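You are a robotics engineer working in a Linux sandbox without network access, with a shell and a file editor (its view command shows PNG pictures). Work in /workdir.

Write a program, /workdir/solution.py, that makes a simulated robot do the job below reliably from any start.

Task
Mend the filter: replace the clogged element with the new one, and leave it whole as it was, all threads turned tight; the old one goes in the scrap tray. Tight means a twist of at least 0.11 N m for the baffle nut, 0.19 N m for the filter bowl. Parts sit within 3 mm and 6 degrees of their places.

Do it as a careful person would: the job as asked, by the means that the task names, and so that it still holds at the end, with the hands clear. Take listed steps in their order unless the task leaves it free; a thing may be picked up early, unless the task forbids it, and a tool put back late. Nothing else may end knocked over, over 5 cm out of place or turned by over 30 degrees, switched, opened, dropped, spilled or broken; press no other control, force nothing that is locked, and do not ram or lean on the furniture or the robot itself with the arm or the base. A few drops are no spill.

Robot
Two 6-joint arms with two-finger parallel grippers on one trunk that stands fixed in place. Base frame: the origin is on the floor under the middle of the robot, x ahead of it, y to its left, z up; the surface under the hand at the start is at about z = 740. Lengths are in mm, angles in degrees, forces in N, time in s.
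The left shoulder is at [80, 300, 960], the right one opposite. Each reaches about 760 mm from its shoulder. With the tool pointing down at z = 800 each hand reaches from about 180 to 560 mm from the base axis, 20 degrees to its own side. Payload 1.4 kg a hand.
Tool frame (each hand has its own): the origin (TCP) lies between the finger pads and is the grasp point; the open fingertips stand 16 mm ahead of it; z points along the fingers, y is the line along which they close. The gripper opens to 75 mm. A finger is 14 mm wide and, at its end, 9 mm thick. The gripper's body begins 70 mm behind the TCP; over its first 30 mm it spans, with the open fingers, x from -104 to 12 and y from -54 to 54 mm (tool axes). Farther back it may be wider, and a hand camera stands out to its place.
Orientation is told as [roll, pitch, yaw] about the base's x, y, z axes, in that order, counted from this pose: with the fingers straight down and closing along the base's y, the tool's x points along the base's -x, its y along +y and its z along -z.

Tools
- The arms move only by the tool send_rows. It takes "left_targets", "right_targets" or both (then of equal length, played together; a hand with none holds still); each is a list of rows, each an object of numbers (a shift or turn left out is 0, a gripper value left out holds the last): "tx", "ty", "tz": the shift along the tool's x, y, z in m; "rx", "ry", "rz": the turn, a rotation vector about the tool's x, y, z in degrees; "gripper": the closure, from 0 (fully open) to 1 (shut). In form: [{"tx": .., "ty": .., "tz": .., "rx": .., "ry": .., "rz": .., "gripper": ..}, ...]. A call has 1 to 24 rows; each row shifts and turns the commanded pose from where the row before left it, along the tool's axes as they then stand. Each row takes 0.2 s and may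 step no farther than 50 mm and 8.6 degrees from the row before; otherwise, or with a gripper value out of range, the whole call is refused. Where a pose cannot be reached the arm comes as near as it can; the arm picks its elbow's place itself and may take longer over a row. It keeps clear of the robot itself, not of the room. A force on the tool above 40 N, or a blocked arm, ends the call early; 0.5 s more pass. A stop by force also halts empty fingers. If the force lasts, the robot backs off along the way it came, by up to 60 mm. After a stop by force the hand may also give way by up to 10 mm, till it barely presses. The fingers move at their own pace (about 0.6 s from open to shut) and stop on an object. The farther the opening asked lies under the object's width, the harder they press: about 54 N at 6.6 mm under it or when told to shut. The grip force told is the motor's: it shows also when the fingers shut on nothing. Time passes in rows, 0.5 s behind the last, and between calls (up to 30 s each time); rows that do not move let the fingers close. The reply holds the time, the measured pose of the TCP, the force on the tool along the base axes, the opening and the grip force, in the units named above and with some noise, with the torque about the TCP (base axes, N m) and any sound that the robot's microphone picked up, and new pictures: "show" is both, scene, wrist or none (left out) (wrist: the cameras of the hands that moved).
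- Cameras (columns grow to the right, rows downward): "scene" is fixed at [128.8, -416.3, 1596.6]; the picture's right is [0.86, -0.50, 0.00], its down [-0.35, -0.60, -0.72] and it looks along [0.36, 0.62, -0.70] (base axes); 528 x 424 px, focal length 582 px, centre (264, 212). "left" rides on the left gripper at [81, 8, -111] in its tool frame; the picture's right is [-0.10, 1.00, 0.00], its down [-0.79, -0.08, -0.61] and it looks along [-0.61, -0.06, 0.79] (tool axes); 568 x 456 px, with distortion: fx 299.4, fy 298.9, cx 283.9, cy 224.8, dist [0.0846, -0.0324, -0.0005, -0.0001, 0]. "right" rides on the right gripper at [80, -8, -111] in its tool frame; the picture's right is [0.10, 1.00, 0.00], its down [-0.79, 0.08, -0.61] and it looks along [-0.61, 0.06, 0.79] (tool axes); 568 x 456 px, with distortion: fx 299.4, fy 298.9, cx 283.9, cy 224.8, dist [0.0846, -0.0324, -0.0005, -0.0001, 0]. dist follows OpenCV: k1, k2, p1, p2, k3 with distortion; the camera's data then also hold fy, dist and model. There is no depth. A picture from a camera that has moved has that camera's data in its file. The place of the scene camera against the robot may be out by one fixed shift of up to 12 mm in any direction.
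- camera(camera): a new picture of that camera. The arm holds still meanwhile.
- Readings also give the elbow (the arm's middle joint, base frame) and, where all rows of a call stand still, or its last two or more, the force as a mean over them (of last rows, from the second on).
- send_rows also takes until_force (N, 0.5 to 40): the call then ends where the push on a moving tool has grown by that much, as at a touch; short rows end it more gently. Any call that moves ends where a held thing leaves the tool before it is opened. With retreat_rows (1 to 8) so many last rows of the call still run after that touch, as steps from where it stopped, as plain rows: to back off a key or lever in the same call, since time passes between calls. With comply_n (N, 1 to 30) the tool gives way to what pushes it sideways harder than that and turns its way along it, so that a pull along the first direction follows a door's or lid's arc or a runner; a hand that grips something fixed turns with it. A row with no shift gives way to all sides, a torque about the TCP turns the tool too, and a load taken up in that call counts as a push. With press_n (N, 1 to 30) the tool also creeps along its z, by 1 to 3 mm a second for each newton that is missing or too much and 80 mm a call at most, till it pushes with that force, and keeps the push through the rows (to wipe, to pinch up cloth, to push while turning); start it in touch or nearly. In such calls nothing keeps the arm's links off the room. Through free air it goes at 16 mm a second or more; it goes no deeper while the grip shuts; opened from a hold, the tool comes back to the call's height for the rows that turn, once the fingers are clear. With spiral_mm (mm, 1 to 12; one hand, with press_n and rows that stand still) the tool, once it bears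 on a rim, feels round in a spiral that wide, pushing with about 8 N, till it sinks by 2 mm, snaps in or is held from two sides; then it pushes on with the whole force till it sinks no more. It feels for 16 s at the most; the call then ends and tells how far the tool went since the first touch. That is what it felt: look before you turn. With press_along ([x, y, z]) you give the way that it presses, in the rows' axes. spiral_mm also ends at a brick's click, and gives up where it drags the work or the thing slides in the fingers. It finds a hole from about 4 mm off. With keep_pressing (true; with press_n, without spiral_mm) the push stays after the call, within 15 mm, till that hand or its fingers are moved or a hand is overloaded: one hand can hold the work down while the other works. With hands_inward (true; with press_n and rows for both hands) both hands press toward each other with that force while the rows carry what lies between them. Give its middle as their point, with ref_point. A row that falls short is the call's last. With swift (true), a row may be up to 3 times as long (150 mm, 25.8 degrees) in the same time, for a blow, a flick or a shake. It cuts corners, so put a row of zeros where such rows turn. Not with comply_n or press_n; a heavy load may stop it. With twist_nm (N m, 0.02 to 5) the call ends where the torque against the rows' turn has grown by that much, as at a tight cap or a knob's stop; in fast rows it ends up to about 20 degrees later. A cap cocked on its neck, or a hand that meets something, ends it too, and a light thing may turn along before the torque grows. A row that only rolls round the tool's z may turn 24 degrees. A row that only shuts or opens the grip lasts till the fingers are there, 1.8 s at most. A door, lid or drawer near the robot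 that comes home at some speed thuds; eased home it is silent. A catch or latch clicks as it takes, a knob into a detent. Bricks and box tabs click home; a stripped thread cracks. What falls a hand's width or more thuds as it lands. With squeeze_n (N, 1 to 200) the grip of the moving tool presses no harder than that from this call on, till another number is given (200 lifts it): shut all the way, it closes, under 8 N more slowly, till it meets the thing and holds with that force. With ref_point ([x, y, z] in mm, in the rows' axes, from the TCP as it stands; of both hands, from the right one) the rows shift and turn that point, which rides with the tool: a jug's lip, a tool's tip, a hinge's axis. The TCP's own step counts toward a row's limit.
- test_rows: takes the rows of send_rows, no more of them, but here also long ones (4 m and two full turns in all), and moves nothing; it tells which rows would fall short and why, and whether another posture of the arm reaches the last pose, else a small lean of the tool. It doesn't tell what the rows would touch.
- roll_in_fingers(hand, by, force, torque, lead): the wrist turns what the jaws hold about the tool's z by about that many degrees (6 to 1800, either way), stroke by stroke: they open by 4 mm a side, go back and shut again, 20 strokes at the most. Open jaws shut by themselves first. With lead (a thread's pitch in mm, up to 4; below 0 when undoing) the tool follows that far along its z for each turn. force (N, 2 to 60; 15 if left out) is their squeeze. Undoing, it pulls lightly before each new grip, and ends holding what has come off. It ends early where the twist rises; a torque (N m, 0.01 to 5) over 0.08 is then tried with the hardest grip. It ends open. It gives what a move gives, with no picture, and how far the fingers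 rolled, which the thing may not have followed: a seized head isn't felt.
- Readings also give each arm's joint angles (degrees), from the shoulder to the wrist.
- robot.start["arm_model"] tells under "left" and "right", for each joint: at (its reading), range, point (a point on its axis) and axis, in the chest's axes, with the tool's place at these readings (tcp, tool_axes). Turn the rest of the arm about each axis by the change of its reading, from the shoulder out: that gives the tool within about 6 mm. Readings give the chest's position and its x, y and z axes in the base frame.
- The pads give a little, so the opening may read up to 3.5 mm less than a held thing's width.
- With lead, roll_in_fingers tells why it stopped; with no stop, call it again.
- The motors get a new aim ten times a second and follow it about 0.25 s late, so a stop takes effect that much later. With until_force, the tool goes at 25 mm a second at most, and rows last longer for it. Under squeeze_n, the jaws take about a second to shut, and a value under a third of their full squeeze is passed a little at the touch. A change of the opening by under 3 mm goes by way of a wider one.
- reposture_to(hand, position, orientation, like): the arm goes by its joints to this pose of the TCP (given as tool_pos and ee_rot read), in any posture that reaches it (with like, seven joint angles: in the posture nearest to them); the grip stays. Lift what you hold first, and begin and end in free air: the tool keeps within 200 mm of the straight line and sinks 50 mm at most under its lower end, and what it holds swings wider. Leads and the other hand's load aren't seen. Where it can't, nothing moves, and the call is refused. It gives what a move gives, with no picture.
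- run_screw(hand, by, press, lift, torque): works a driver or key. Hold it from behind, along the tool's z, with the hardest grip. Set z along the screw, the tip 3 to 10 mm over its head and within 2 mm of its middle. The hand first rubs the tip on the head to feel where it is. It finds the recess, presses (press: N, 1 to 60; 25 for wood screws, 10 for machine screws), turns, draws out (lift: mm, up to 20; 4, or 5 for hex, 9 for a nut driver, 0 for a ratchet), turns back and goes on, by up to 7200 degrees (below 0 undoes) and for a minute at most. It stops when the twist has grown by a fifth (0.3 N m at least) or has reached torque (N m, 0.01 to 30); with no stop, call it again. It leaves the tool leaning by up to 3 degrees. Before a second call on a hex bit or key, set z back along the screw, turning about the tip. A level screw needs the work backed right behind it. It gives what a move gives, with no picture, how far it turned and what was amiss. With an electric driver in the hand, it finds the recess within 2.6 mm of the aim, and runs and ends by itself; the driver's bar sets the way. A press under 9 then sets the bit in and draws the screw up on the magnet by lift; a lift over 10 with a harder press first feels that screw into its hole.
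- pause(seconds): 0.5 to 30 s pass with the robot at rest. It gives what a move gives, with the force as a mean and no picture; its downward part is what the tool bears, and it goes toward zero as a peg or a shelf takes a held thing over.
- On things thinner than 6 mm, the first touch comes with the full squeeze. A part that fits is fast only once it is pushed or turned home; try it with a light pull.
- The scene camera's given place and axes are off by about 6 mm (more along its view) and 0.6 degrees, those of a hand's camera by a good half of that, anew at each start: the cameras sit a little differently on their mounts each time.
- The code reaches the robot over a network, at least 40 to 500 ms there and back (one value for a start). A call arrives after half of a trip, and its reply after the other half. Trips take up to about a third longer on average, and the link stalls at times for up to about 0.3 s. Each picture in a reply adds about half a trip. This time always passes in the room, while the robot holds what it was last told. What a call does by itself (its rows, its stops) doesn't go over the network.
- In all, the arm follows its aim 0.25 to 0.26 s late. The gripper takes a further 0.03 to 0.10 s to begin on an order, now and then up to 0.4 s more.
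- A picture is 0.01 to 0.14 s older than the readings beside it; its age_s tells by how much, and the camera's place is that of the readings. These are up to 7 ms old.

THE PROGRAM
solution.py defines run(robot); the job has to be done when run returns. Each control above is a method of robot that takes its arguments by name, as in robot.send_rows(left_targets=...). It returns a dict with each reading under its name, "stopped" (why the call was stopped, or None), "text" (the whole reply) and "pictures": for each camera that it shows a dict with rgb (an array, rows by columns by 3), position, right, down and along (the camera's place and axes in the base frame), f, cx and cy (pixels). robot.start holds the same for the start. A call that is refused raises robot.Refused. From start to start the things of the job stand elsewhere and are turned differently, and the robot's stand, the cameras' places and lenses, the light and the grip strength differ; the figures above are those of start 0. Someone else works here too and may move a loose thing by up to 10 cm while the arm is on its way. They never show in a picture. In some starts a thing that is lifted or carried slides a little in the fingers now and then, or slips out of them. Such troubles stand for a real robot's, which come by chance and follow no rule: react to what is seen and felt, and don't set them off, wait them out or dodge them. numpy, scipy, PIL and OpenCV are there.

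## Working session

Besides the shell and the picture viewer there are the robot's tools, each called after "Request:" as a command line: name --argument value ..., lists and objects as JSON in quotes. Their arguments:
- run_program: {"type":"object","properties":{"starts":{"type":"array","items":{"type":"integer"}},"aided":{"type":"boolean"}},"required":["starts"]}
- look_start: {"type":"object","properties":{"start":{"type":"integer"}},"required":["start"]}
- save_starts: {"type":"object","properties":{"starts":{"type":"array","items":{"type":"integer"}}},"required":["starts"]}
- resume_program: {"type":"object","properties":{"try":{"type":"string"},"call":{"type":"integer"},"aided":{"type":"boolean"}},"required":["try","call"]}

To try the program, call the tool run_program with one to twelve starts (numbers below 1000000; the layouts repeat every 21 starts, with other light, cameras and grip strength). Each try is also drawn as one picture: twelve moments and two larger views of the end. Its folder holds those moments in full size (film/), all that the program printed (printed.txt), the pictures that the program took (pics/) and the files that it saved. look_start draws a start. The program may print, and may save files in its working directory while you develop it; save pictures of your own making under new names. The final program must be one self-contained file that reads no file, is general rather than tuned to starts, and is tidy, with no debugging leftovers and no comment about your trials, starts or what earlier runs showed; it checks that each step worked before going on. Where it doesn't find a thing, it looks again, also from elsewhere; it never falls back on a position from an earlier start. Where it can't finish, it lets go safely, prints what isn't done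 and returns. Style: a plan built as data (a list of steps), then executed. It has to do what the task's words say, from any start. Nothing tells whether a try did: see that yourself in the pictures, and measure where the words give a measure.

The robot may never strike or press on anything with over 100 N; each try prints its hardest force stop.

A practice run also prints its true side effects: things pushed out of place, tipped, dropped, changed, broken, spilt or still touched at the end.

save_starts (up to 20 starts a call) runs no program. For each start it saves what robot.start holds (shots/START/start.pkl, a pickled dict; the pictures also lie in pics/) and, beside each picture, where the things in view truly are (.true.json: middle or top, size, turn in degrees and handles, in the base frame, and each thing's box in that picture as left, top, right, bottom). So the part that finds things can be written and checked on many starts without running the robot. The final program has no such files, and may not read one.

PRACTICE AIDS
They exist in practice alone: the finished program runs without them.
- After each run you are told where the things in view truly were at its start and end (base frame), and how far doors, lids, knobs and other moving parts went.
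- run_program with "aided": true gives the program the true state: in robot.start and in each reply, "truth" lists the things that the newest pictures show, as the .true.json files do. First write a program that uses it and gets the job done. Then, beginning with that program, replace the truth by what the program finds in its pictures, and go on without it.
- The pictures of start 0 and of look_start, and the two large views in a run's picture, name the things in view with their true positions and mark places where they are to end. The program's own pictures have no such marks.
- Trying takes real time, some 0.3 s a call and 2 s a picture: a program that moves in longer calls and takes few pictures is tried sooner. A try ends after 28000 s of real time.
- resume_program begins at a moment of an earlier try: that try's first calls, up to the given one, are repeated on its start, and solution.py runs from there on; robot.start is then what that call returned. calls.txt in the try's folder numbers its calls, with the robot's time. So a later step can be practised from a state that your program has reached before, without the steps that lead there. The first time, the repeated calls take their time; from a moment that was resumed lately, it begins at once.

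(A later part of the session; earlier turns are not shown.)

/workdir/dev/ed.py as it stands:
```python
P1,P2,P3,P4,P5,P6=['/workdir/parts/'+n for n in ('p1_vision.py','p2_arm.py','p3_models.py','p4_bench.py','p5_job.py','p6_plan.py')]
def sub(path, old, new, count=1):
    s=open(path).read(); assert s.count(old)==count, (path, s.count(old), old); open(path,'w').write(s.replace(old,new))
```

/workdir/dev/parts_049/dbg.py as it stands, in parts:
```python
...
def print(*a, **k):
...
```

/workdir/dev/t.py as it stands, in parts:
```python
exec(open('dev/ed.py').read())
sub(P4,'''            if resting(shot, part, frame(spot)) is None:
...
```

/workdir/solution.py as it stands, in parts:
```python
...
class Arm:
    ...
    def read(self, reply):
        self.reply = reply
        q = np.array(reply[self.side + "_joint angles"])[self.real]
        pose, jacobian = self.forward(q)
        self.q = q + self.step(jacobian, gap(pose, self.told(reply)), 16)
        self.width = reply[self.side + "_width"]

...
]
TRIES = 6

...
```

```bash
cd /workdir && cat dev/tq.py; awk '/6_put_on/{f=1} /6_run_down/{f=0} f' runs/050_start169/debug.txt | grep -vE "fit#.* near" | sed -E 's/lead=\[[^]]*\]//; s/baffle nut[^|]*\|//; s/ element [^|]*\|//; s/x=\[[^]]*\]//' | cut -c1-170 | head -70
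```

```text
exec(open('/workdir/dev/lib.py').read())
import re
for run in sys.argv[1:]:
    d=pickle.load(open(f'/workdir/runs/{run}/log.pkl','rb'))
    marks=[(m[1],float(m[2])) for m in re.finditer(r'=====.* (\d+_\w+) t = ([\d.]+)',open(f'/workdir/runs/{run}/debug.txt').read())]
    for (name,t0),(_,t1) in zip(marks,marks[1:]):
        L=[e for e in d['log'] if t0<e['reply']['time']<=t1]
        if name.endswith('tighten'):
            print(run,name,*[f"{yaw_of(e['pose']):.0f}:{e['reply']['left_ft_torque'][2]:.2f}" for e in L if e['reply']['left_grasp_force']>5][-12:], 'grip',L[-1]['reply']['left_grasp_force'])
===== screw the bowl on 6_put_on t = 908.9 wall 02:59:56 cpu 56 MB 174
CHECKPOINT 6_put_on call 351
  352 t=913.0 l p=[377.22 -17.27 930.23]  F=[1.4, -1.3, 0.1] T=[0.01, 0.01, -0.05] w=45.5 g=29.9  
  353 t=913.9 l p=[376.54 -17.67 929.71]  F=[-0.5, -0.7, -0.8] T=[-0.02, -0.02, 0.0] w=45.5 g=29.8  
  fit#78 locate  share=1.00 n=42 merit=0.94
    foot [-58.09  39.1  112.05] lean [ 1.47 -1.97] tilt 41.8
  TRUTH  filter bowl [379.0, -18.0, 897.0] y-113.0 t3 [849.0, 945.0] |
Trouble at 'screw the bowl on': the bowl has shifted in the fingers.
  356 t=922.1 l p=[375.39 -18.08 930.76]  F=[-0.8, -0.3, 0.0] T=[-0.04, 0.0, 0.0] w=45.5 g=30.2  
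===== screw the bowl on 6_take_off_misfit t = 922.1 wall 03:00:19 cpu 62 MB 174
CHECKPOINT 6_take_off_misfit_357 call 357
===== screw the bowl on 6_fetch t = 922.1 wall 03:00:19 cpu 62 MB 174
CHECKPOINT 6_fetch_357 call 357
    every row is in reach
    best_pose left merit -25.0 at [443.82 117.25 818.98] yaw -25 tilt 42
  359 t=926.5 l p=[421.04 128.05 899.29]  F=[0.5, 0.3, 0.0] T=[0.0, 0.04, 0.02] w=45.3 g=28.3  
  361 t=928.6 l p=[426.72 124.28 875.36]  F=[0.0, -0.1, 0.1] T=[0.03, 0.01, 0.02] w=45.3 g=28.1  
  363 t=931.1 l p=[434.93 121.16 824.67]  F=[0.2, -0.1, 0.4] T=[0.01, 0.0, 0.0] w=45.3 g=28.5  
  364 t=932.9 l p=[446.98 115.4  825.72]  F=[-3.1, -0.2, 4.1] T=[-0.01, 0.09, -0.01] w=45.2 g=29.1  
  365 t=934.4 l p=[446.86 114.52 826.36]  F=[0.5, 0.4, 0.9] T=[-0.01, 0.01, -0.03] w=74.9 g=0.0  
  366 t=937.2 l p=[391.39 140.54 908.96]  F=[1.9, -1.1, 0.5] T=[0.01, 0.01, -0.05] w=74.9 g=0.1  
Trouble at 'screw the bowl on': the bowl doesn't stand where it was put.
  369 t=940.4 l p=[391.36 140.78 908.46]  F=[0.1, 0.2, 0.3] T=[0.02, 0.01, 0.0] w=74.9 g=0.0  
  370 t=941.7 l p=[391.58 141.05 908.43]  F=[0.6, -0.1, 0.0] T=[0.02, 0.02, 0.03] w=74.9 g=0.0  
===== screw the bowl on 6_take_off_misfit t = 941.7 wall 03:00:45 cpu 63 MB 174
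CHECKPOINT 6_take_off_misfit_370 call 370
===== screw the bowl on 6_fetch t = 941.7 wall 03:00:45 cpu 63 MB 174
CHECKPOINT 6_fetch_370 call 370
  371 t=944.1 l p=[358.41 158.21 988.01]  F=[-1.9, -0.1, -1.5] T=[0.0, -0.05, 0.01] w=74.9 g=0.1  
  fit#83 locate  share=1.00 n=109 merit=0.96
    found bowl at [439.98 118.18 739.09] axis [0. 0. 1.]
The steep grasp (41.95937401628687, 0.08843217852541319)
    every row is in reach
    best_pose left merit -55.0 at [436.2  119.99 788.18] yaw -26 tilt 42
  374 t=952.7 l p=[349.02 161.79 902.74]  F=[1.0, -0.1, 1.4] T=[0.0, 0.05, -0.02] w=74.9 g=0.1  
  375 t=953.7 l p=[349.12 161.85 903.09]  F=[0.0, 0.4, -0.4] T=[0.0, 0.02, 0.03] w=74.9 g=0.1  
  377 t=956.5 l p=[382.51 144.69 861.1 ]  F=[-1.0, 0.8, 0.4] T=[0.03, 0.05, -0.05] w=74.9 g=0.1  
Trouble at 'screw the bowl on': the bowl has been moved.
  380 t=959.8 l p=[383.57 144.35 861.89]  F=[0.2, 0.0, -0.2] T=[0.01, 0.0, 0.02] w=74.9 g=0.0  
  381 t=961.1 l p=[383.6  144.4  861.89]  F=[-0.1, 0.4, 0.1] T=[0.0, 0.02, 0.01] w=74.9 g=0.1  
===== screw the bowl on 6_take_off_misfit t = 961.1 wall 03:01:10 cpu 69 MB 174
CHECKPOINT 6_take_off_misfit_381 call 381
===== screw the bowl on 6_fetch t = 961.1 wall 03:01:10 cpu 69 MB 174
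CHECKPOINT 6_fetch_381 call 381
  382 t=964.1 l p=[349.54 161.53 987.41]  F=[-2.1, 0.5, -1.1] T=[0.02, -0.03, 0.03] w=74.9 g=0.0  
  fit#86 locate  share=1.00 n=101 merit=0.98
    found bowl at [369.22  70.72 738.23] axis [0. 0. 1.]
The steep grasp (41.95937401628687, 0.08843217852541319)
    every row is in reach
    best_pose left merit -55.0 at [365.85  73.22 787.32] yaw -37 tilt 42
  385 t=973.0 l p=[288.94 131.02 901.51]  F=[0.0, 0.5, 0.5] T=[0.03, 0.02, -0.01] w=74.9 g=0.1  
  386 t=973.9 l p=[289.22 131.   901.81]  F=[0.0, 0.9, 0.9] T=[0.01, 0.03, 0.02] w=74.9 g=0.0  
  388 t=976.6 l p=[316.14 108.42 860.3 ]  F=[-1.2, 0.6, -0.2] T=[0.03, 0.05, -0.02] w=74.9 g=0.1  
  390 t=980.9 l p=[361.32  72.79 790.64]  F=[-0.4, 0.1, 1.1] T=[0.02, 0.02, 0.0] w=74.9 g=0.0  
  392 t=982.6 l p=[363.7   70.64 791.47]  F=[-0.5, 0.9, 1.5] T=[0.01, 0.03, 0.02] w=74.9 g=0.0  
  393 t=985.2 l p=[364.09  71.   791.64]  F=[1.3, -0.2, 0.3] T=[0.0, 0.0, -0.02] w=45.9 g=26.4  
  394 t=987.0 l p=[362.66  73.09 815.12]  F=[0.2, 0.1, -2.6] T=[0.0, 0.0, 0.02] w=45.9 g=25.9  
===== screw the bowl on 6_put_on t = 987.0 wall 03:01:43 cpu 75 MB 174
CHECKPOINT 6_put_on_395 call 395
  396 t=990.7 l p=[380.6  -19.31 936.5 ]  F=[-0.7, 1.2, -1.0] T=[-0.03, -0.02, -0.05] w=45.9 g=26.1  
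  397 t=991.7 l p=[380.78 -18.93 936.51]  F=[-0.2, 0.4, -0.5] T=[-0.03, 0.02, 0.04] w=45.9 g=26.3  
  fit#91 locate  share=0.96 n=65 merit=0.90
    foot [-53.43  38.88 144.74] lean [ 0.31 -0.34] tilt 40.3
  TRUTH  filter bowl [383.0, -17.0, 930.0] y-103.0 t2 [883.0, 977.0] |
  399 t=994.4 l p=[430.45 -55.98 915.78]  F=[-2.6, 1.5, -0.7] T=[0.0, -0.04, 0.04] w=45.9 g=26.6  
  400 t=995.9 l p=[428.81 -53.89 902.32]  F=[-0.7, -0.6, 1.0] T=[0.0, 0.03, 0.01] w=45.9 g=25.9  
  fit#92 locate  share=0.94 n=30 merit=0.83
    foot [ -8.42   1.76 112.32] lean [ 1.36 -0.77] tilt 40.3
  TRUTH  filter bowl [430.0, -54.0, 897.0] y-104.0 t3 [849.0, 945.0] |
  402 t=997.8 l p=[432.36 -58.33 903.21]  F=[-0.5, 0.8, 0.5] T=[0.03, 0.03, -0.02] w=45.9 g=26.5  
```

```bash
cd /workdir && python3 - <<'E'
exec(open('dev/ed.py').read())
sub(P6,'TRIES = 6','TRIES = 8')
E
python3 dev/final.py && cp solution.py dev/final_051.py && rm -rf dev/parts_051 && cp -r parts dev/parts_051 && diff dev/final_049.py solution.py; head -20 solution.py; grep -n "#" solution.py | grep -v -- "# ---" | cut -c1-150; grep -n -i -E "open\(|print\(|trial|practice|earlier run" solution.py
```

```text
unused: []
undefined: []
long lines: [] total 1686
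764,765c764,768
< def tube_outline(near, far, wall, bore=True):
<     """An element's outline: its wall, and the near and far rim and the bore of an end that shows."""
---
> def tube_outline(near, far, wall, bore=True, glance=0.15):
>     """An element's outline: its wall, and the near and far rim and the bore of an end that shows.
> 
>     An end shows where the sine of the angle at which it is seen is more than glance.
>     """
770c773
<             if out * (eye[2] - z) > 0.15 * norm(eye):
---
>             if out * (eye[2] - z) > glance * norm(eye):
842,843c845,847
< CLOGGED = replace(ELEMENT, name="clogged element", outline=tube_outline(ANY, ANY, LIGHT),
<                   fallen_outline=tube_outline(ANY, LIGHT, LIGHT, bore=False), tone=((0.15, 0.85), (0.04, 0.43)))
---
> CLOGGED = replace(ELEMENT, name="clogged element", tone=((0.15, 0.85), (0.04, 0.43)),
>                   outline=tube_outline(ANY, ANY, LIGHT),
>                   fallen_outline=tube_outline(ANY, LIGHT, LIGHT, bore=False, glance=0.03))
1136c1140,1143
<         """Takes a picture and corrects the arm's readings by where it shows the filter."""
---
>         """Takes a picture and corrects the arm's readings by where it shows the filter.
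> 
>         Where the hand is so high that the socket leaves the picture, the last correction may stand.
>         """
1140,1142c1147,1149
<         for wide in (reach, 44):
<             if arm.locate(shot, outline, place, wide):
<                 return shot
---
>         in_view = shot.shows(apply(inv(shot.pose), self.axis + 67 * UP - 27 * level(yaw_of(arm.pose))), shot.hidden)
>         if arm.locate(shot, outline, place, reach) or not in_view or arm.locate(shot, outline, place, 44):
>             return shot
1654c1661
< TRIES = 6
---
> TRIES = 8
from contextlib import suppress
from dataclasses import dataclass, replace
from functools import cached_property
from itertools import product
from typing import Callable

import cv2
import numpy as np
from numpy.linalg import inv, norm
from scipy.spatial.transform import Rotation

TABLE = 740.0
REACH = 740.0  # no hand gets farther ahead
UP = np.array([0.0, 0.0, 1.0])
DOWN_TOOL = np.diag([-1.0, 1.0, -1.0])
LIGHT, RED, BLUE = np.eye(3)
WARM = RED - 0.5 * BLUE
ANY = np.zeros(3)


13:REACH = 740.0  # no hand gets farther ahead
88:# An edge sample has four rows: point, tangent, outward direction, and the mix of the
89:# channels LIGHT, RED and BLUE that rises outward (ANY: a change of any kind will do).
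348:EASY_TILT = 12.0  # midway between the leans at which the body and the camera come down to the table
349:LOWEST_GRIP = 86.0  # a tool that is any lower over the filter has its fingertips in the socket
394:    STIFFNESS = np.radians([80.0, 80.0, 80.0, 10.0, 10.0, 10.0])  # N m per degree
693:TILT = 30.0  # lean of the fingers; it keeps the hand's body over the filter
785:    entry: float  # height of the part's foot where the thread begins
787:    torque: float  # what it is tightened to, well above what the task asks
795:    tone: tuple  # ranges of its lightness and its redness, against the table's
798:    width: float  # between the fingers
799:    hold: float  # height of the grasp point over the foot
801:    seat: float  # height of the foot when it sits on the filter
802:    slack: float  # how much too high it may look once it has dropped in
803:    stages: tuple  # heights of the foot at which it is centred on its way down onto the filter
805:    reversible: bool = True  # its two ends are alike
907:    CHEST_FRONT, CHEST_TOP = 163.0, 128.0  # the plate that carries the arms
1045:SWING = 65.0  # half of a turning stroke
1046:TRAVEL = 180.0  # height over the table at which the tool clears everything but the leaflet
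1047:CARRY = 145.0  # the same for the foot of a held part
1048:LOOK = 120.0  # height from which the hand looks at a place before it goes down
1083:        self.worker = None  # the arm that turns the threads
1084:        self.active = None  # the arm that is over the bench
1085:        self.lost = None  # a part whose place is unknown
1086:        self.misfit = None  # a part that is on the filter, but not as it should be
1087:        self.tried = []  # the grasps that have been tried since a part was last picked up
1674:            print(f"Trouble at '{step.name}': {trouble}.")
1683:            print("Not done: " + "; ".join(left.name for left in PLAN[number:]) + ".")
1685:    print("The filter is mended.")
```

```bash
cd /workdir && python3 - <<'E'
exec(open('dev/ed.py').read())
sub(P1,'from contextlib import suppress\n','''"""Mends an air filter: takes bowl, baffle nut and clogged element off, and puts it together with the new element.

Things are found by fitting their outlines in the hand cameras' pictures. The filter, which stands fixed,
also serves as the landmark by which the arms' readings are corrected. Lengths are in mm, angles in degrees.
"""
from contextlib import suppress
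''')
E
python3 dev/final.py && cp solution.py dev/final_051.py && rm -rf dev/parts_051 && cp -r parts dev/parts_051 && python3 -c "import solution; print(len(solution.PLAN))"
```

```text
unused: []
undefined: []
long lines: [] total 1691
8
```

Request:
run_program --starts '[174,175,176,177,178,179,180,181,182,183,184,185]' --aided false

```text
start 174: the program ran to its end; ended at 1014 s after 423 calls; force stops 0; side effects: none; picture: runs/051_start174/film.png
truly, at the start (base frame, mm): element middle [401.0, -158.0, 756.0], turned 10.0 degrees; baffle nut middle [437.0, -55.0, 842.0], turned -135.0 degrees; filter bowl middle [437.0, -55.0, 844.0], turned -135.0 degrees; clogged element middle [437.0, -55.0, 820.0], turned -135.0 degrees; scrap tray top [600.0, 65.0, 744.0], turned -135.0 degrees; leaflet middle [566.0, -350.0, 873.0], turned -134.0 degrees; scrap tray middle [600.0, 65.0, 757.0], turned -135.0 degrees; light sensor middle [115.0, -595.0, 761.0], turned -135.0 degrees
truly, at the end (base frame, mm): element middle [437.0, -55.0, 820.0], turned -5.0 degrees; baffle nut middle [437.0, -55.0, 842.0], turned -154.0 degrees; filter bowl middle [437.0, -55.0, 844.0], turned -110.0 degrees; clogged element middle [607.0, 58.0, 760.0], turned -160.0 degrees; scrap tray top [600.0, 65.0, 744.0], turned -135.0 degrees; leaflet middle [566.0, -350.0, 873.0], turned -134.0 degrees; light sensor middle [115.0, -595.0, 761.0], turned -135.0 degrees; feed cylinder middle [-24.0, -517.0, 754.0], turned -135.0 degrees; light sensor middle [69.0, -641.0, 761.0], turned -135.0 degrees
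The filter is mended.

start 175: the program ran to its end; ended at 975 s after 399 calls; force stops 0; side effects: none; picture: runs/051_start175/film.png
truly, at the start (base frame, mm): element middle [448.0, -176.0, 756.0], turned -10.0 degrees; baffle nut middle [498.0, 70.0, 842.0], turned -90.0 degrees; filter bowl middle [498.0, 70.0, 844.0], turned -90.0 degrees; clogged element middle [498.0, 70.0, 820.0], turned -90.0 degrees; scrap tray top [528.0, 270.0, 744.0], turned -90.0 degrees; scrap tray middle [528.0, 270.0, 757.0], turned -90.0 degrees; feed cylinder middle [498.0, -583.0, 754.0], turned -90.0 degrees; light sensor middle [652.0, -605.0, 761.0], turned -90.0 degrees; pusher middle [588.0, -647.0, 752.0], turned -90.0 degrees
truly, at the end (base frame, mm): element middle [498.0, 70.0, 820.0], turned -12.0 degrees; baffle nut middle [498.0, 70.0, 842.0], turned -122.0 degrees; filter bowl middle [498.0, 70.0, 844.0], turned -61.0 degrees; clogged element middle [527.0, 267.0, 760.0], turned -22.0 degrees; scrap tray top [528.0, 270.0, 744.0], turned -90.0 degrees; scrap tray middle [528.0, 270.0, 757.0], turned -90.0 degrees; feed cylinder middle [498.0, -583.0, 754.0], turned -90.0 degrees
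The filter is mended.

start 176: the program ran to its end; ended at 1091 s after 394 calls; force stops 0; side effects: none; picture: runs/051_start176/film.png
truly, at the start (base frame, mm): element middle [356.0, 65.0, 756.0], turned 172.0 degrees; baffle nut middle [437.0, -55.0, 842.0], turned -135.0 degrees; filter bowl middle [437.0, -55.0, 844.0], turned -135.0 degrees; clogged element middle [437.0, -55.0, 820.0], turned -135.0 degrees; scrap tray top [600.0, 65.0, 744.0], turned -135.0 degrees; scrap tray middle [600.0, 65.0, 757.0], turned -135.0 degrees; leaflet middle [728.0, -203.0, 873.0], turned -123.0 degrees
truly, at the end (base frame, mm): element middle [436.0, -55.0, 820.0], turned 167.0 degrees; baffle nut middle [437.0, -55.0, 842.0], turned 179.0 degrees; filter bowl middle [437.0, -55.0, 844.0], turned -113.0 degrees; clogged element middle [603.0, 57.0, 760.0], turned -85.0 degrees; scrap tray top [600.0, 65.0, 744.0], turned -135.0 degrees
The filter is mended.

start 177: the program ran to its end; ended at 1030 s after 416 calls; force stops 0; side effects: none; picture: runs/051_start177/film.png
truly, at the start (base frame, mm): element middle [369.0, -175.0, 756.0], turned -159.0 degrees; baffle nut middle [437.0, -55.0, 842.0], turned -135.0 degrees; filter bowl middle [437.0, -55.0, 844.0], turned -135.0 degrees; clogged element middle [437.0, -55.0, 820.0], turned -135.0 degrees; scrap tray top [600.0, 65.0, 744.0], turned -135.0 degrees; scrap tray middle [600.0, 65.0, 757.0], turned -135.0 degrees; leaflet middle [714.0, -178.0, 873.0], turned -129.0 degrees
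truly, at the end (base frame, mm): element middle [437.0, -55.0, 820.0], turned -144.0 degrees; baffle nut middle [437.0, -55.0, 842.0], turned -168.0 degrees; filter bowl middle [437.0, -55.0, 844.0], turned -110.0 degrees; clogged element middle [603.0, 70.0, 760.0], turned -144.0 degrees; scrap tray top [600.0, 65.0, 744.0], turned -135.0 degrees
The filter is mended.

start 178: the program ran to its end; ended at 1028 s after 433 calls; force stops 0; side effects: none; picture: runs/051_start178/film.png
truly, at the start (base frame, mm): element middle [509.0, -205.0, 756.0], turned 103.0 degrees; baffle nut middle [437.0, -55.0, 842.0], turned -135.0 degrees; filter bowl middle [437.0, -55.0, 844.0], turned -135.0 degrees; clogged element middle [437.0, -55.0, 820.0], turned -135.0 degrees; scrap tray top [600.0, 65.0, 744.0], turned -135.0 degrees; leaflet middle [646.0, -319.0, 873.0], turned -129.0 degrees; scrap tray middle [600.0, 65.0, 757.0], turned -135.0 degrees; light sensor middle [115.0, -595.0, 761.0], turned -135.0 degrees
truly, at the end (base frame, mm): element middle [437.0, -56.0, 820.0], turned 99.0 degrees; baffle nut middle [437.0, -55.0, 842.0], turned -162.0 degrees; filter bowl middle [437.0, -55.0, 844.0], turned -109.0 degrees; clogged element middle [603.0, 71.0, 760.0], turned -158.0 degrees; scrap tray top [600.0, 65.0, 744.0], turned -135.0 degrees; light sensor middle [115.0, -595.0, 761.0], turned -135.0 degrees; light sensor middle [69.0, -641.0, 761.0], turned -135.0 degrees
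The filter is mended.

start 179: the program ran to its end; ended at 1054 s after 416 calls; force stops 0; side effects: none; picture: runs/051_start179/film.png
truly, at the start (base frame, mm): element middle [319.0, -92.0, 756.0], turned -153.0 degrees; baffle nut middle [437.0, -55.0, 842.0], turned -135.0 degrees; filter bowl middle [437.0, -55.0, 844.0], turned -135.0 degrees; clogged element middle [437.0, -55.0, 820.0], turned -135.0 degrees; scrap tray top [600.0, 65.0, 744.0], turned -135.0 degrees; scrap tray middle [600.0, 65.0, 757.0], turned -135.0 degrees; leaflet middle [639.0, -252.0, 873.0], turned -155.0 degrees
truly, at the end (base frame, mm): element middle [437.0, -55.0, 820.0], turned -80.0 degrees; baffle nut middle [437.0, -55.0, 842.0], turned -159.0 degrees; filter bowl middle [437.0, -55.0, 844.0], turned -98.0 degrees; clogged element middle [606.0, 64.0, 760.0], turned -143.0 degrees; scrap tray top [600.0, 65.0, 744.0], turned -135.0 degrees
Trouble at 'unscrew the baffle nut': the left arm stopped: stopped in row 6 (left hand): the held thing left the tool; the commanded pose is now the measured one.
Trouble at 'screw the bowl on': the bowl has been moved.
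The filter is mended.

start 180: the program ran to its end; ended at 1109 s after 413 calls; force stops 0; side effects: none; picture: runs/051_start180/film.png
truly, at the start (base frame, mm): element middle [337.0, -112.0, 756.0], turned -57.0 degrees; baffle nut middle [437.0, -55.0, 842.0], turned -135.0 degrees; filter bowl middle [437.0, -55.0, 844.0], turned -135.0 degrees; clogged element middle [437.0, -55.0, 820.0], turned -135.0 degrees; scrap tray top [600.0, 65.0, 744.0], turned -135.0 degrees; leaflet middle [574.0, -286.0, 873.0], turned -120.0 degrees; scrap tray middle [600.0, 65.0, 757.0], turned -135.0 degrees
truly, at the end (base frame, mm): element middle [436.0, -55.0, 820.0], turned -2.0 degrees; baffle nut middle [437.0, -55.0, 842.0], turned -151.0 degrees; filter bowl middle [437.0, -55.0, 844.0], turned -115.0 degrees; clogged element middle [603.0, 67.0, 760.0], turned -145.0 degrees; scrap tray top [600.0, 65.0, 744.0], turned -135.0 degrees; leaflet middle [574.0, -286.0, 873.0], turned -120.0 degrees
The filter is mended.

start 181: the program ran to its end; ended at 997 s after 411 calls; force stops 0; side effects: none; picture: runs/051_start181/film.png
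truly, at the start (base frame, mm): element middle [451.0, -237.0, 756.0], turned 166.0 degrees; baffle nut middle [498.0, 20.0, 842.0], turned -90.0 degrees; filter bowl middle [498.0, 20.0, 844.0], turned -90.0 degrees; clogged element middle [498.0, 20.0, 820.0], turned -90.0 degrees; scrap tray top [528.0, 220.0, 744.0], turned -90.0 degrees; scrap tray middle [528.0, 220.0, 757.0], turned -90.0 degrees; feed cylinder middle [498.0, -633.0, 754.0], turned -90.0 degrees; light sensor middle [652.0, -590.0, 761.0], turned -90.0 degrees
truly, at the end (base frame, mm): element middle [498.0, 21.0, 820.0], turned -177.0 degrees; baffle nut middle [498.0, 20.0, 842.0], turned -119.0 degrees; filter bowl middle [498.0, 20.0, 844.0], turned -71.0 degrees; clogged element middle [529.0, 225.0, 760.0], turned -84.0 degrees; scrap tray top [528.0, 220.0, 744.0], turned -90.0 degrees; scrap tray middle [528.0, 220.0, 757.0], turned -90.0 degrees
Trouble at 'unscrew the bowl': the left arm stopped: stopped in row 13 (left hand): the held thing left the tool; the commanded pose is now the measured one.
The filter is mended.

start 182: the program ran to its end; ended at 1014 s after 430 calls; force stops 0; side effects: none; picture: runs/051_start182/film.png
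truly, at the start (base frame, mm): element middle [535.0, -184.0, 756.0], turned 24.0 degrees; baffle nut middle [498.0, 20.0, 842.0], turned -90.0 degrees; filter bowl middle [498.0, 20.0, 844.0], turned -90.0 degrees; clogged element middle [498.0, 20.0, 820.0], turned -90.0 degrees; scrap tray top [528.0, 220.0, 744.0], turned -90.0 degrees; scrap tray middle [528.0, 220.0, 757.0], turned -90.0 degrees; feed cylinder middle [498.0, -633.0, 754.0], turned -90.0 degrees; light sensor middle [652.0, -590.0, 761.0], turned -90.0 degrees
truly, at the end (base frame, mm): element middle [498.0, 20.0, 820.0], turned 23.0 degrees; baffle nut middle [498.0, 20.0, 842.0], turned -107.0 degrees; filter bowl middle [498.0, 20.0, 844.0], turned -64.0 degrees; clogged element middle [531.0, 219.0, 760.0], turned -98.0 degrees; scrap tray top [528.0, 220.0, 744.0], turned -90.0 degrees; scrap tray middle [528.0, 220.0, 757.0], turned -90.0 degrees
Trouble at 'screw the baffle nut on': the left arm stopped: stopped in row 9 (left hand): the held thing left the tool; the commanded pose is now the measured one.
The filter is mended.

start 183: the program ran to its end; ended at 1070 s after 415 calls; force stops 0; side effects: none; picture: runs/051_start183/film.png
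truly, at the start (base frame, mm): element middle [321.0, -110.0, 756.0], turned -51.0 degrees; baffle nut middle [437.0, -55.0, 842.0], turned -135.0 degrees; filter bowl middle [437.0, -55.0, 844.0], turned -135.0 degrees; clogged element middle [437.0, -55.0, 820.0], turned -135.0 degrees; scrap tray top [600.0, 65.0, 744.0], turned -135.0 degrees; leaflet middle [676.0, -250.0, 873.0], turned -145.0 degrees; scrap tray middle [600.0, 65.0, 757.0], turned -135.0 degrees
truly, at the end (base frame, mm): element middle [436.0, -55.0, 820.0], turned -10.0 degrees; baffle nut middle [437.0, -55.0, 842.0], turned -171.0 degrees; filter bowl middle [437.0, -55.0, 844.0], turned -111.0 degrees; clogged element middle [600.0, 58.0, 760.0], turned -86.0 degrees; scrap tray top [600.0, 65.0, 744.0], turned -135.0 degrees
The filter is mended.

start 184: the program ran to its end; ended at 1142 s after 473 calls; force stops 0; side effects: none; picture: runs/051_start184/film.png
truly, at the start (base frame, mm): element middle [509.0, -100.0, 756.0], turned 113.0 degrees; baffle nut middle [437.0, -55.0, 842.0], turned -135.0 degrees; filter bowl middle [437.0, -55.0, 844.0], turned -135.0 degrees; scrap tray top [600.0, 65.0, 744.0], turned -135.0 degrees; leaflet middle [669.0, -290.0, 873.0], turned -138.0 degrees; scrap tray middle [600.0, 65.0, 757.0], turned -135.0 degrees; light sensor middle [115.0, -595.0, 761.0], turned -135.0 degrees
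truly, at the end (base frame, mm): element middle [437.0, -56.0, 820.0], turned 52.0 degrees; baffle nut middle [437.0, -55.0, 842.0], turned -169.0 degrees; filter bowl middle [437.0, -55.0, 844.0], turned -142.0 degrees; clogged element middle [607.0, 70.0, 760.0], turned -146.0 degrees; scrap tray top [600.0, 65.0, 744.0], turned -135.0 degrees; light sensor middle [115.0, -595.0, 761.0], turned -135.0 degrees; feed cylinder middle [-24.0, -517.0, 754.0], turned -135.0 degrees
Trouble at 'unscrew the bowl': the left arm stopped: stopped in row 11 (left hand): the held thing left the tool; the commanded pose is now the measured one.
Trouble at 'fit the new element': the right arm stopped: stopped in row 9 (right hand): the held thing left the tool; the commanded pose is now the measured one.
Trouble at 'fit the new element': the new element has been moved.
The filter is mended.

start 185: the program ran to its end; ended at 998 s after 403 calls; force stops 0; side effects: none; picture: runs/051_start185/film.png
truly, at the start (base frame, mm): baffle nut middle [498.0, 70.0, 842.0], turned -90.0 degrees; filter bowl middle [498.0, 70.0, 844.0], turned -90.0 degrees; clogged element middle [498.0, 70.0, 820.0], turned -90.0 degrees; scrap tray top [528.0, 270.0, 744.0], turned -90.0 degrees; scrap tray middle [528.0, 270.0, 757.0], turned -90.0 degrees; feed cylinder middle [498.0, -583.0, 754.0], turned -90.0 degrees; light sensor middle [652.0, -540.0, 761.0], turned -90.0 degrees; light sensor middle [652.0, -605.0, 761.0], turned -90.0 degrees; leaflet middle [777.0, 83.0, 873.0], turned -87.0 degrees
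truly, at the end (base frame, mm): element middle [498.0, 70.0, 820.0], turned 14.0 degrees; baffle nut middle [498.0, 70.0, 842.0], turned -118.0 degrees; filter bowl middle [498.0, 70.0, 844.0], turned -58.0 degrees; clogged element middle [531.0, 271.0, 760.0], turned -96.0 degrees; scrap tray top [528.0, 270.0, 744.0], turned -90.0 degrees; scrap tray middle [528.0, 270.0, 757.0], turned -90.0 degrees; feed cylinder middle [498.0, -583.0, 754.0], turned -90.0 degrees
The filter is mended.
```

```bash
cd /workdir && cat > dev/ang.py <<'E'
import glob,re,numpy as np
w=lambda a:(a+180)%360-180
for name,on,seat in (('filter bowl','6_put_on','6_leave_seated'),('baffle nut','5_put_on','5_leave_seated')):
    out=[]
    for f in sorted(glob.glob('runs/0[345]*/debug.txt')):
        act='';a=b=None;T=None
        for l in open(f):
            if l.startswith('====='): act=l.split(' t =')[0].split()[-1]
            m=re.search(name+r' \[[^]]*\] y(-?[\d.]+) t(\d+)',l) if 'TRUTH' in l else None
            if m and act==on: a=float(m[1]);ta=int(m[2])
            if m and act==seat: b=float(m[1])
            m=re.search(r'T=\[[^,]*, [^,]*, ([^]]*)\]',l)
            if m and act==on[0]+'_tighten': T=float(m[1])
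        if a is not None and b is not None: out.append((f.split('/')[1],a,b,w(b-a),T,ta))
    d=np.array([o[3] for o in out if o[5]<90]);T=np.array([o[4] for o in out if o[4] is not None])
    print(name,len(out),'end minus entry angle: pct',np.percentile(d,[0,5,50,95,100]),'last torque',np.percentile(T,[0,5,50,100]))
    if name=='filter bowl': print('  unusual entries',[(o[0],o[1],o[2]) for o in out if min(abs(w(o[1]+110)),abs(w(o[1]+60)))>12])
    print('  odd',[o for o in out if abs(o[3]-np.median(d))>12 and o[5]<90])
E
python3 dev/ang.py
```

```text
filter bowl 62 end minus entry angle: pct [-1. -1.  0.  1.  1.] last torque [0.47 0.56 0.75 1.07]
  unusual entries [('034_start38', -73.0, -73.0), ('046_start156', -95.0, -95.0), ('048_start0', -25.0, -25.0), ('048_start7', -158.0, -157.0)]
  odd []
baffle nut 62 end minus entry angle: pct [-49.   -19.05 -16.   -12.    -3.  ] last torque [0.31 0.31 0.34 0.44]
  odd [('034_start46', -106.0, -155.0, -49.0, 0.34, 1), ('042_start135', -152.0, -155.0, -3.0, 0.31, 1)]
```

View /workdir/runs/051_start184/film.png

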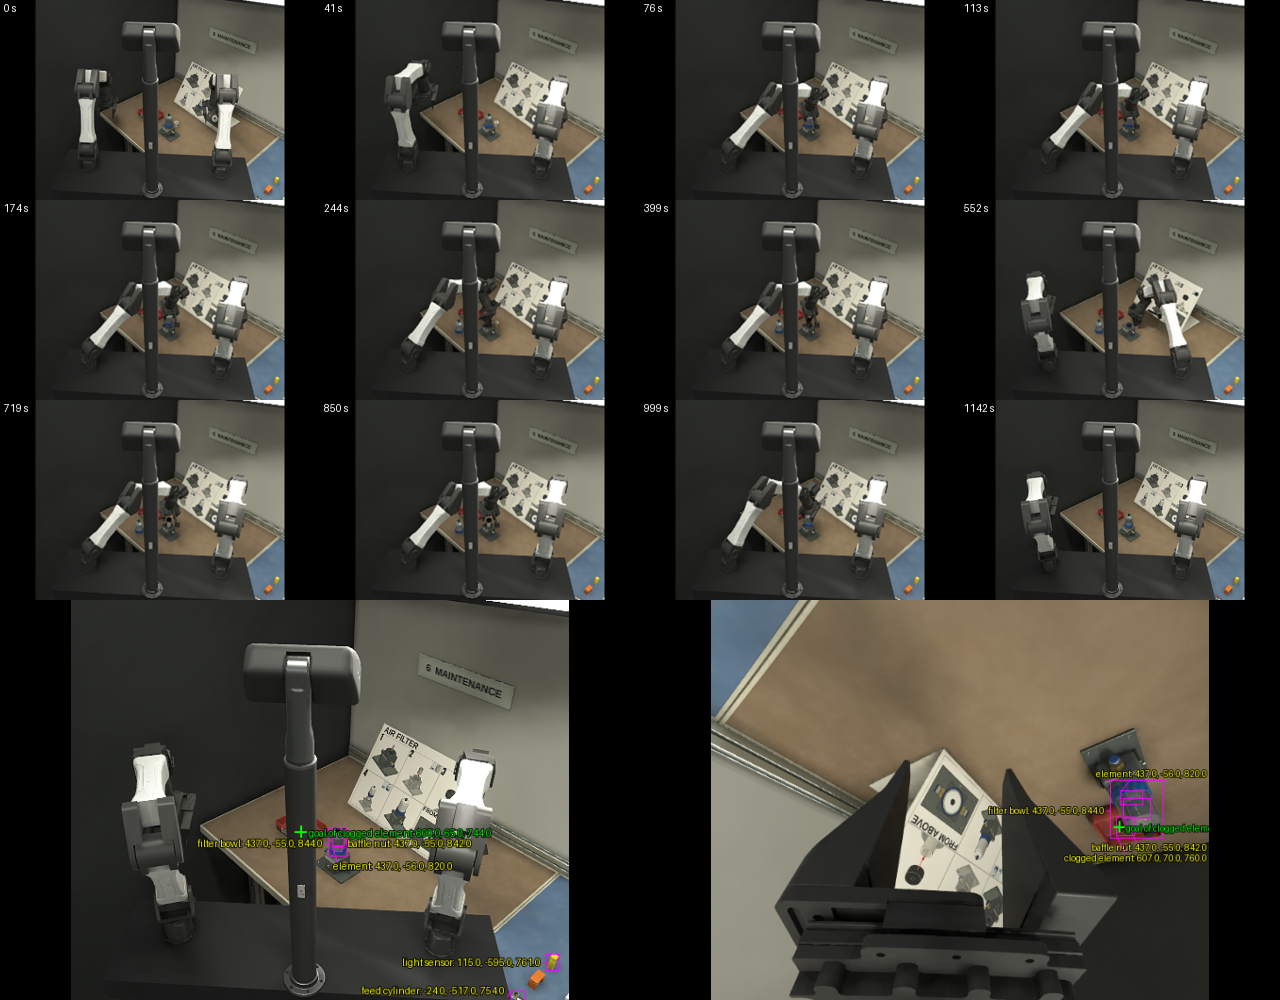

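```bash
cd /workdir && python3 dev/tq.py 042_start135 042_start134 046_start156 050_start164 050_start169 034_start46 2>&1 | cut -c1-220; awk '/5_put_on/{f=1} /5_run_down/{f=0} f' runs/042_start135/debug.txt | grep -vE "fit#" | sed -E 's/lead=\[[^]]*\]//; s/ element [^|]*\|//' | cut -c1-150 | tail -32; awk '/5_leave_seated/{f=1} /6_take/{f=0} f' runs/042_start135/debug.txt | grep -E "TRUTH|seated"
```

```text
042_start135 5_tighten -14:0.02 -32:0.04 -50:0.09 -68:0.07 -86:0.01 -104:0.04 -108:0.06 22:-0.02 5:0.18 -4:0.17 -11:0.30 -14:0.31 grip 21.8
042_start135 6_tighten 22:-0.02 5:0.08 -13:0.09 -31:0.08 -49:0.08 -66:0.24 -70:0.28 -74:0.30 -78:0.40 -82:0.40 -85:0.80 grip 26.7
042_start134 5_tighten -15:0.05 -33:0.05 -51:0.02 -69:0.06 -87:0.05 -105:0.05 -109:0.06 20:-0.03 3:0.16 -5:0.20 -9:0.21 -12:0.33 grip 21.8
042_start134 6_tighten 20:-0.02 4:0.08 -15:0.06 -33:0.08 -51:0.06 -68:0.24 -72:0.26 -75:0.30 -79:0.34 -83:0.42 -86:0.75 grip 24.8
046_start156 5_tighten -50:0.07 -68:0.07 -86:0.02 -104:0.07 -108:0.06 22:0.02 5:0.18 -3:0.22 -8:0.15 -16:0.23 -19:0.29 -23:0.32 grip 22.0
046_start156 6_tighten 22:0.05 5:0.08 -13:0.09 -31:0.08 -50:0.06 -66:0.20 -71:0.25 -74:0.31 -78:0.36 -82:0.35 -85:0.82 grip 25.5
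050_start164 5_tighten -17:0.03 -35:0.04 -53:0.07 -70:0.08 -89:0.02 -93:0.05 37:-0.03 20:0.20 17:0.20 13:0.28 9:0.30 5:0.44 grip 23.1
050_start164 6_tighten 37:0.02 20:0.06 2:0.08 -16:0.05 -34:0.06 -51:0.30 -55:0.32 -59:0.38 -63:0.41 -66:0.64 grip 23.8
050_start169 5_tighten -14:0.07 -32:0.05 -50:0.06 -68:0.01 -86:0.07 -104:0.05 -108:0.07 22:0.00 5:0.19 -3:0.23 -6:0.26 -10:0.38 grip 22.2
050_start169 6_tighten 22:0.01 5:0.08 -13:0.06 -31:0.05 -50:0.08 -66:0.32 -70:0.33 -74:0.38 -78:0.38 -80:0.83 grip 25.4
034_start46 5_tighten -47:0.03 -65:0.02 -83:0.04 -87:0.04 43:-0.01 25:0.06 7:0.14 -1:0.14 -8:0.25 -12:0.25 -16:0.30 -20:0.34 grip 22.6
034_start46 6_tighten 43:0.00 26:0.07 8:0.08 -11:0.06 -29:0.06 -46:0.30 -49:0.37 -53:0.37 -57:0.40 -61:0.58 grip 27.1
===== screw the baffle nut on 5_put_on t = 546.7 wall 21:12:33 cpu 45 MB 169
CHECKPOINT 5_put_on call 229
  230 t=550.0 l p=[400.66 -30.29 907.94]  F=[-1.0, 1.7, 0.1] T=[0.04, 0.04, -0.02] w=31.3 g=20.8  
  231 t=550.8 l p=[400.74 -30.13 908.3 ]  F=[-1.0, -0.5, 0.0] T=[0.0, -0.03, 0.01] w=31.3 g=21.7  
    foot [-34.98  27.94 146.51] lean [ 0.56 -0.74] tilt 29.5
  TRUTH baffle nut [403.0, -26.0, 893.0] y-151.0 t1 [886.0, 900.0] |
  233 t=552.7 l p=[433.12 -54.71 889.7 ]  F=[-2.0, 2.3, -1.1] T=[-0.02, 0.0, 0.0] w=31.3 g=21.4  
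  234 t=554.5 l p=[434.77 -55.73 874.91]  F=[0.4, -1.3, 0.9] T=[0.02, 0.02, -0.01] w=31.3 g=21.7  
    foot [ -2.17  -1.01 114.27] lean [ 0.41 -0.24] tilt 29.5
  TRUTH baffle nut [434.0, -56.0, 861.0] y-152.0 t1 [854.0, 868.0] |
  236 t=556.3 l p=[433.89 -56.49 867.98]  F=[0.0, 0.2, 1.5] T=[0.01, 0.0, 0.01] w=31.3 g=21.6  
    foot [ -2.59  -0.49 106.82] lean [ 0.43 -0.24] tilt 29.4
  TRUTH baffle nut [434.0, -55.0, 854.0] y-152.0 t1 [847.0, 860.0] |
  238 t=557.7 l p=[435.21 -55.94 866.17]  F=[-1.5, 1.5, -0.7] T=[0.02, 0.01, -0.01] w=31.3 g=22.2  
    foot [ -0.83   0.8  104.47] lean [ 0.13 -0.74] tilt 29.2
  TRUTH baffle nut [436.0, -54.0, 852.0] y-152.0 t1 [845.0, 858.0] |
    foot [ -0.64   0.78 104.46] lean [ 0.18 -0.75] tilt 29.2
  TRUTH baffle nut [436.0, -54.0, 852.0] y-152.0 t1 [845.0, 858.0] |
  241 t=560.0 l p=[434.98 -55.5  863.09]  F=[-1.5, 1.7, 1.7] T=[0.0, -0.01, 0.02] w=31.3 g=21.2  
    foot [ -0.84   1.09 102.46] lean [ 0.28 -0.83] tilt 29.0
  TRUTH baffle nut [435.0, -54.0, 850.0] y-152.0 t1 [843.0, 856.0] |
  243 t=563.7 l p=[438.23 -54.75 862.19]  F=[-1.6, 1.5, 1.9] T=[0.2, 0.21, 0.03] w=30.3 g=22.8  
  244 t=565.1 l p=[437.81 -55.25 864.26]  F=[-2.0, 1.3, -9.7] T=[-0.22, -0.13, -0.01] w=30.3 g=22.3  
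    rise 2.1
  245 t=566.5 l p=[437.74 -54.81 864.21]  F=[-4.0, 0.5, -9.0] T=[-0.25, -0.19, -0.05] w=30.3 g=22.1  
    rise 2.0
  246 t=567.5 l p=[438.84 -54.92 863.82]  F=[4.8, -2.6, 4.0] T=[0.2, 0.22, 0.0] w=30.3 g=22.5  
===== screw the baffle nut on 5_leave_seated t = 807.9 wall 21:17:44 cpu 53 MB 169
CHECKPOINT 5_leave_seated call 312
    seated [ 0.59 -0.5  95.25]
  TRUTH element [436.0, -55.0, 820.0] y-145.0 t0 [804.0, 836.0] | baffle nut [437.0, -55.0, 842.0] y-155.0 t0 [836.0, 849.0] |
```

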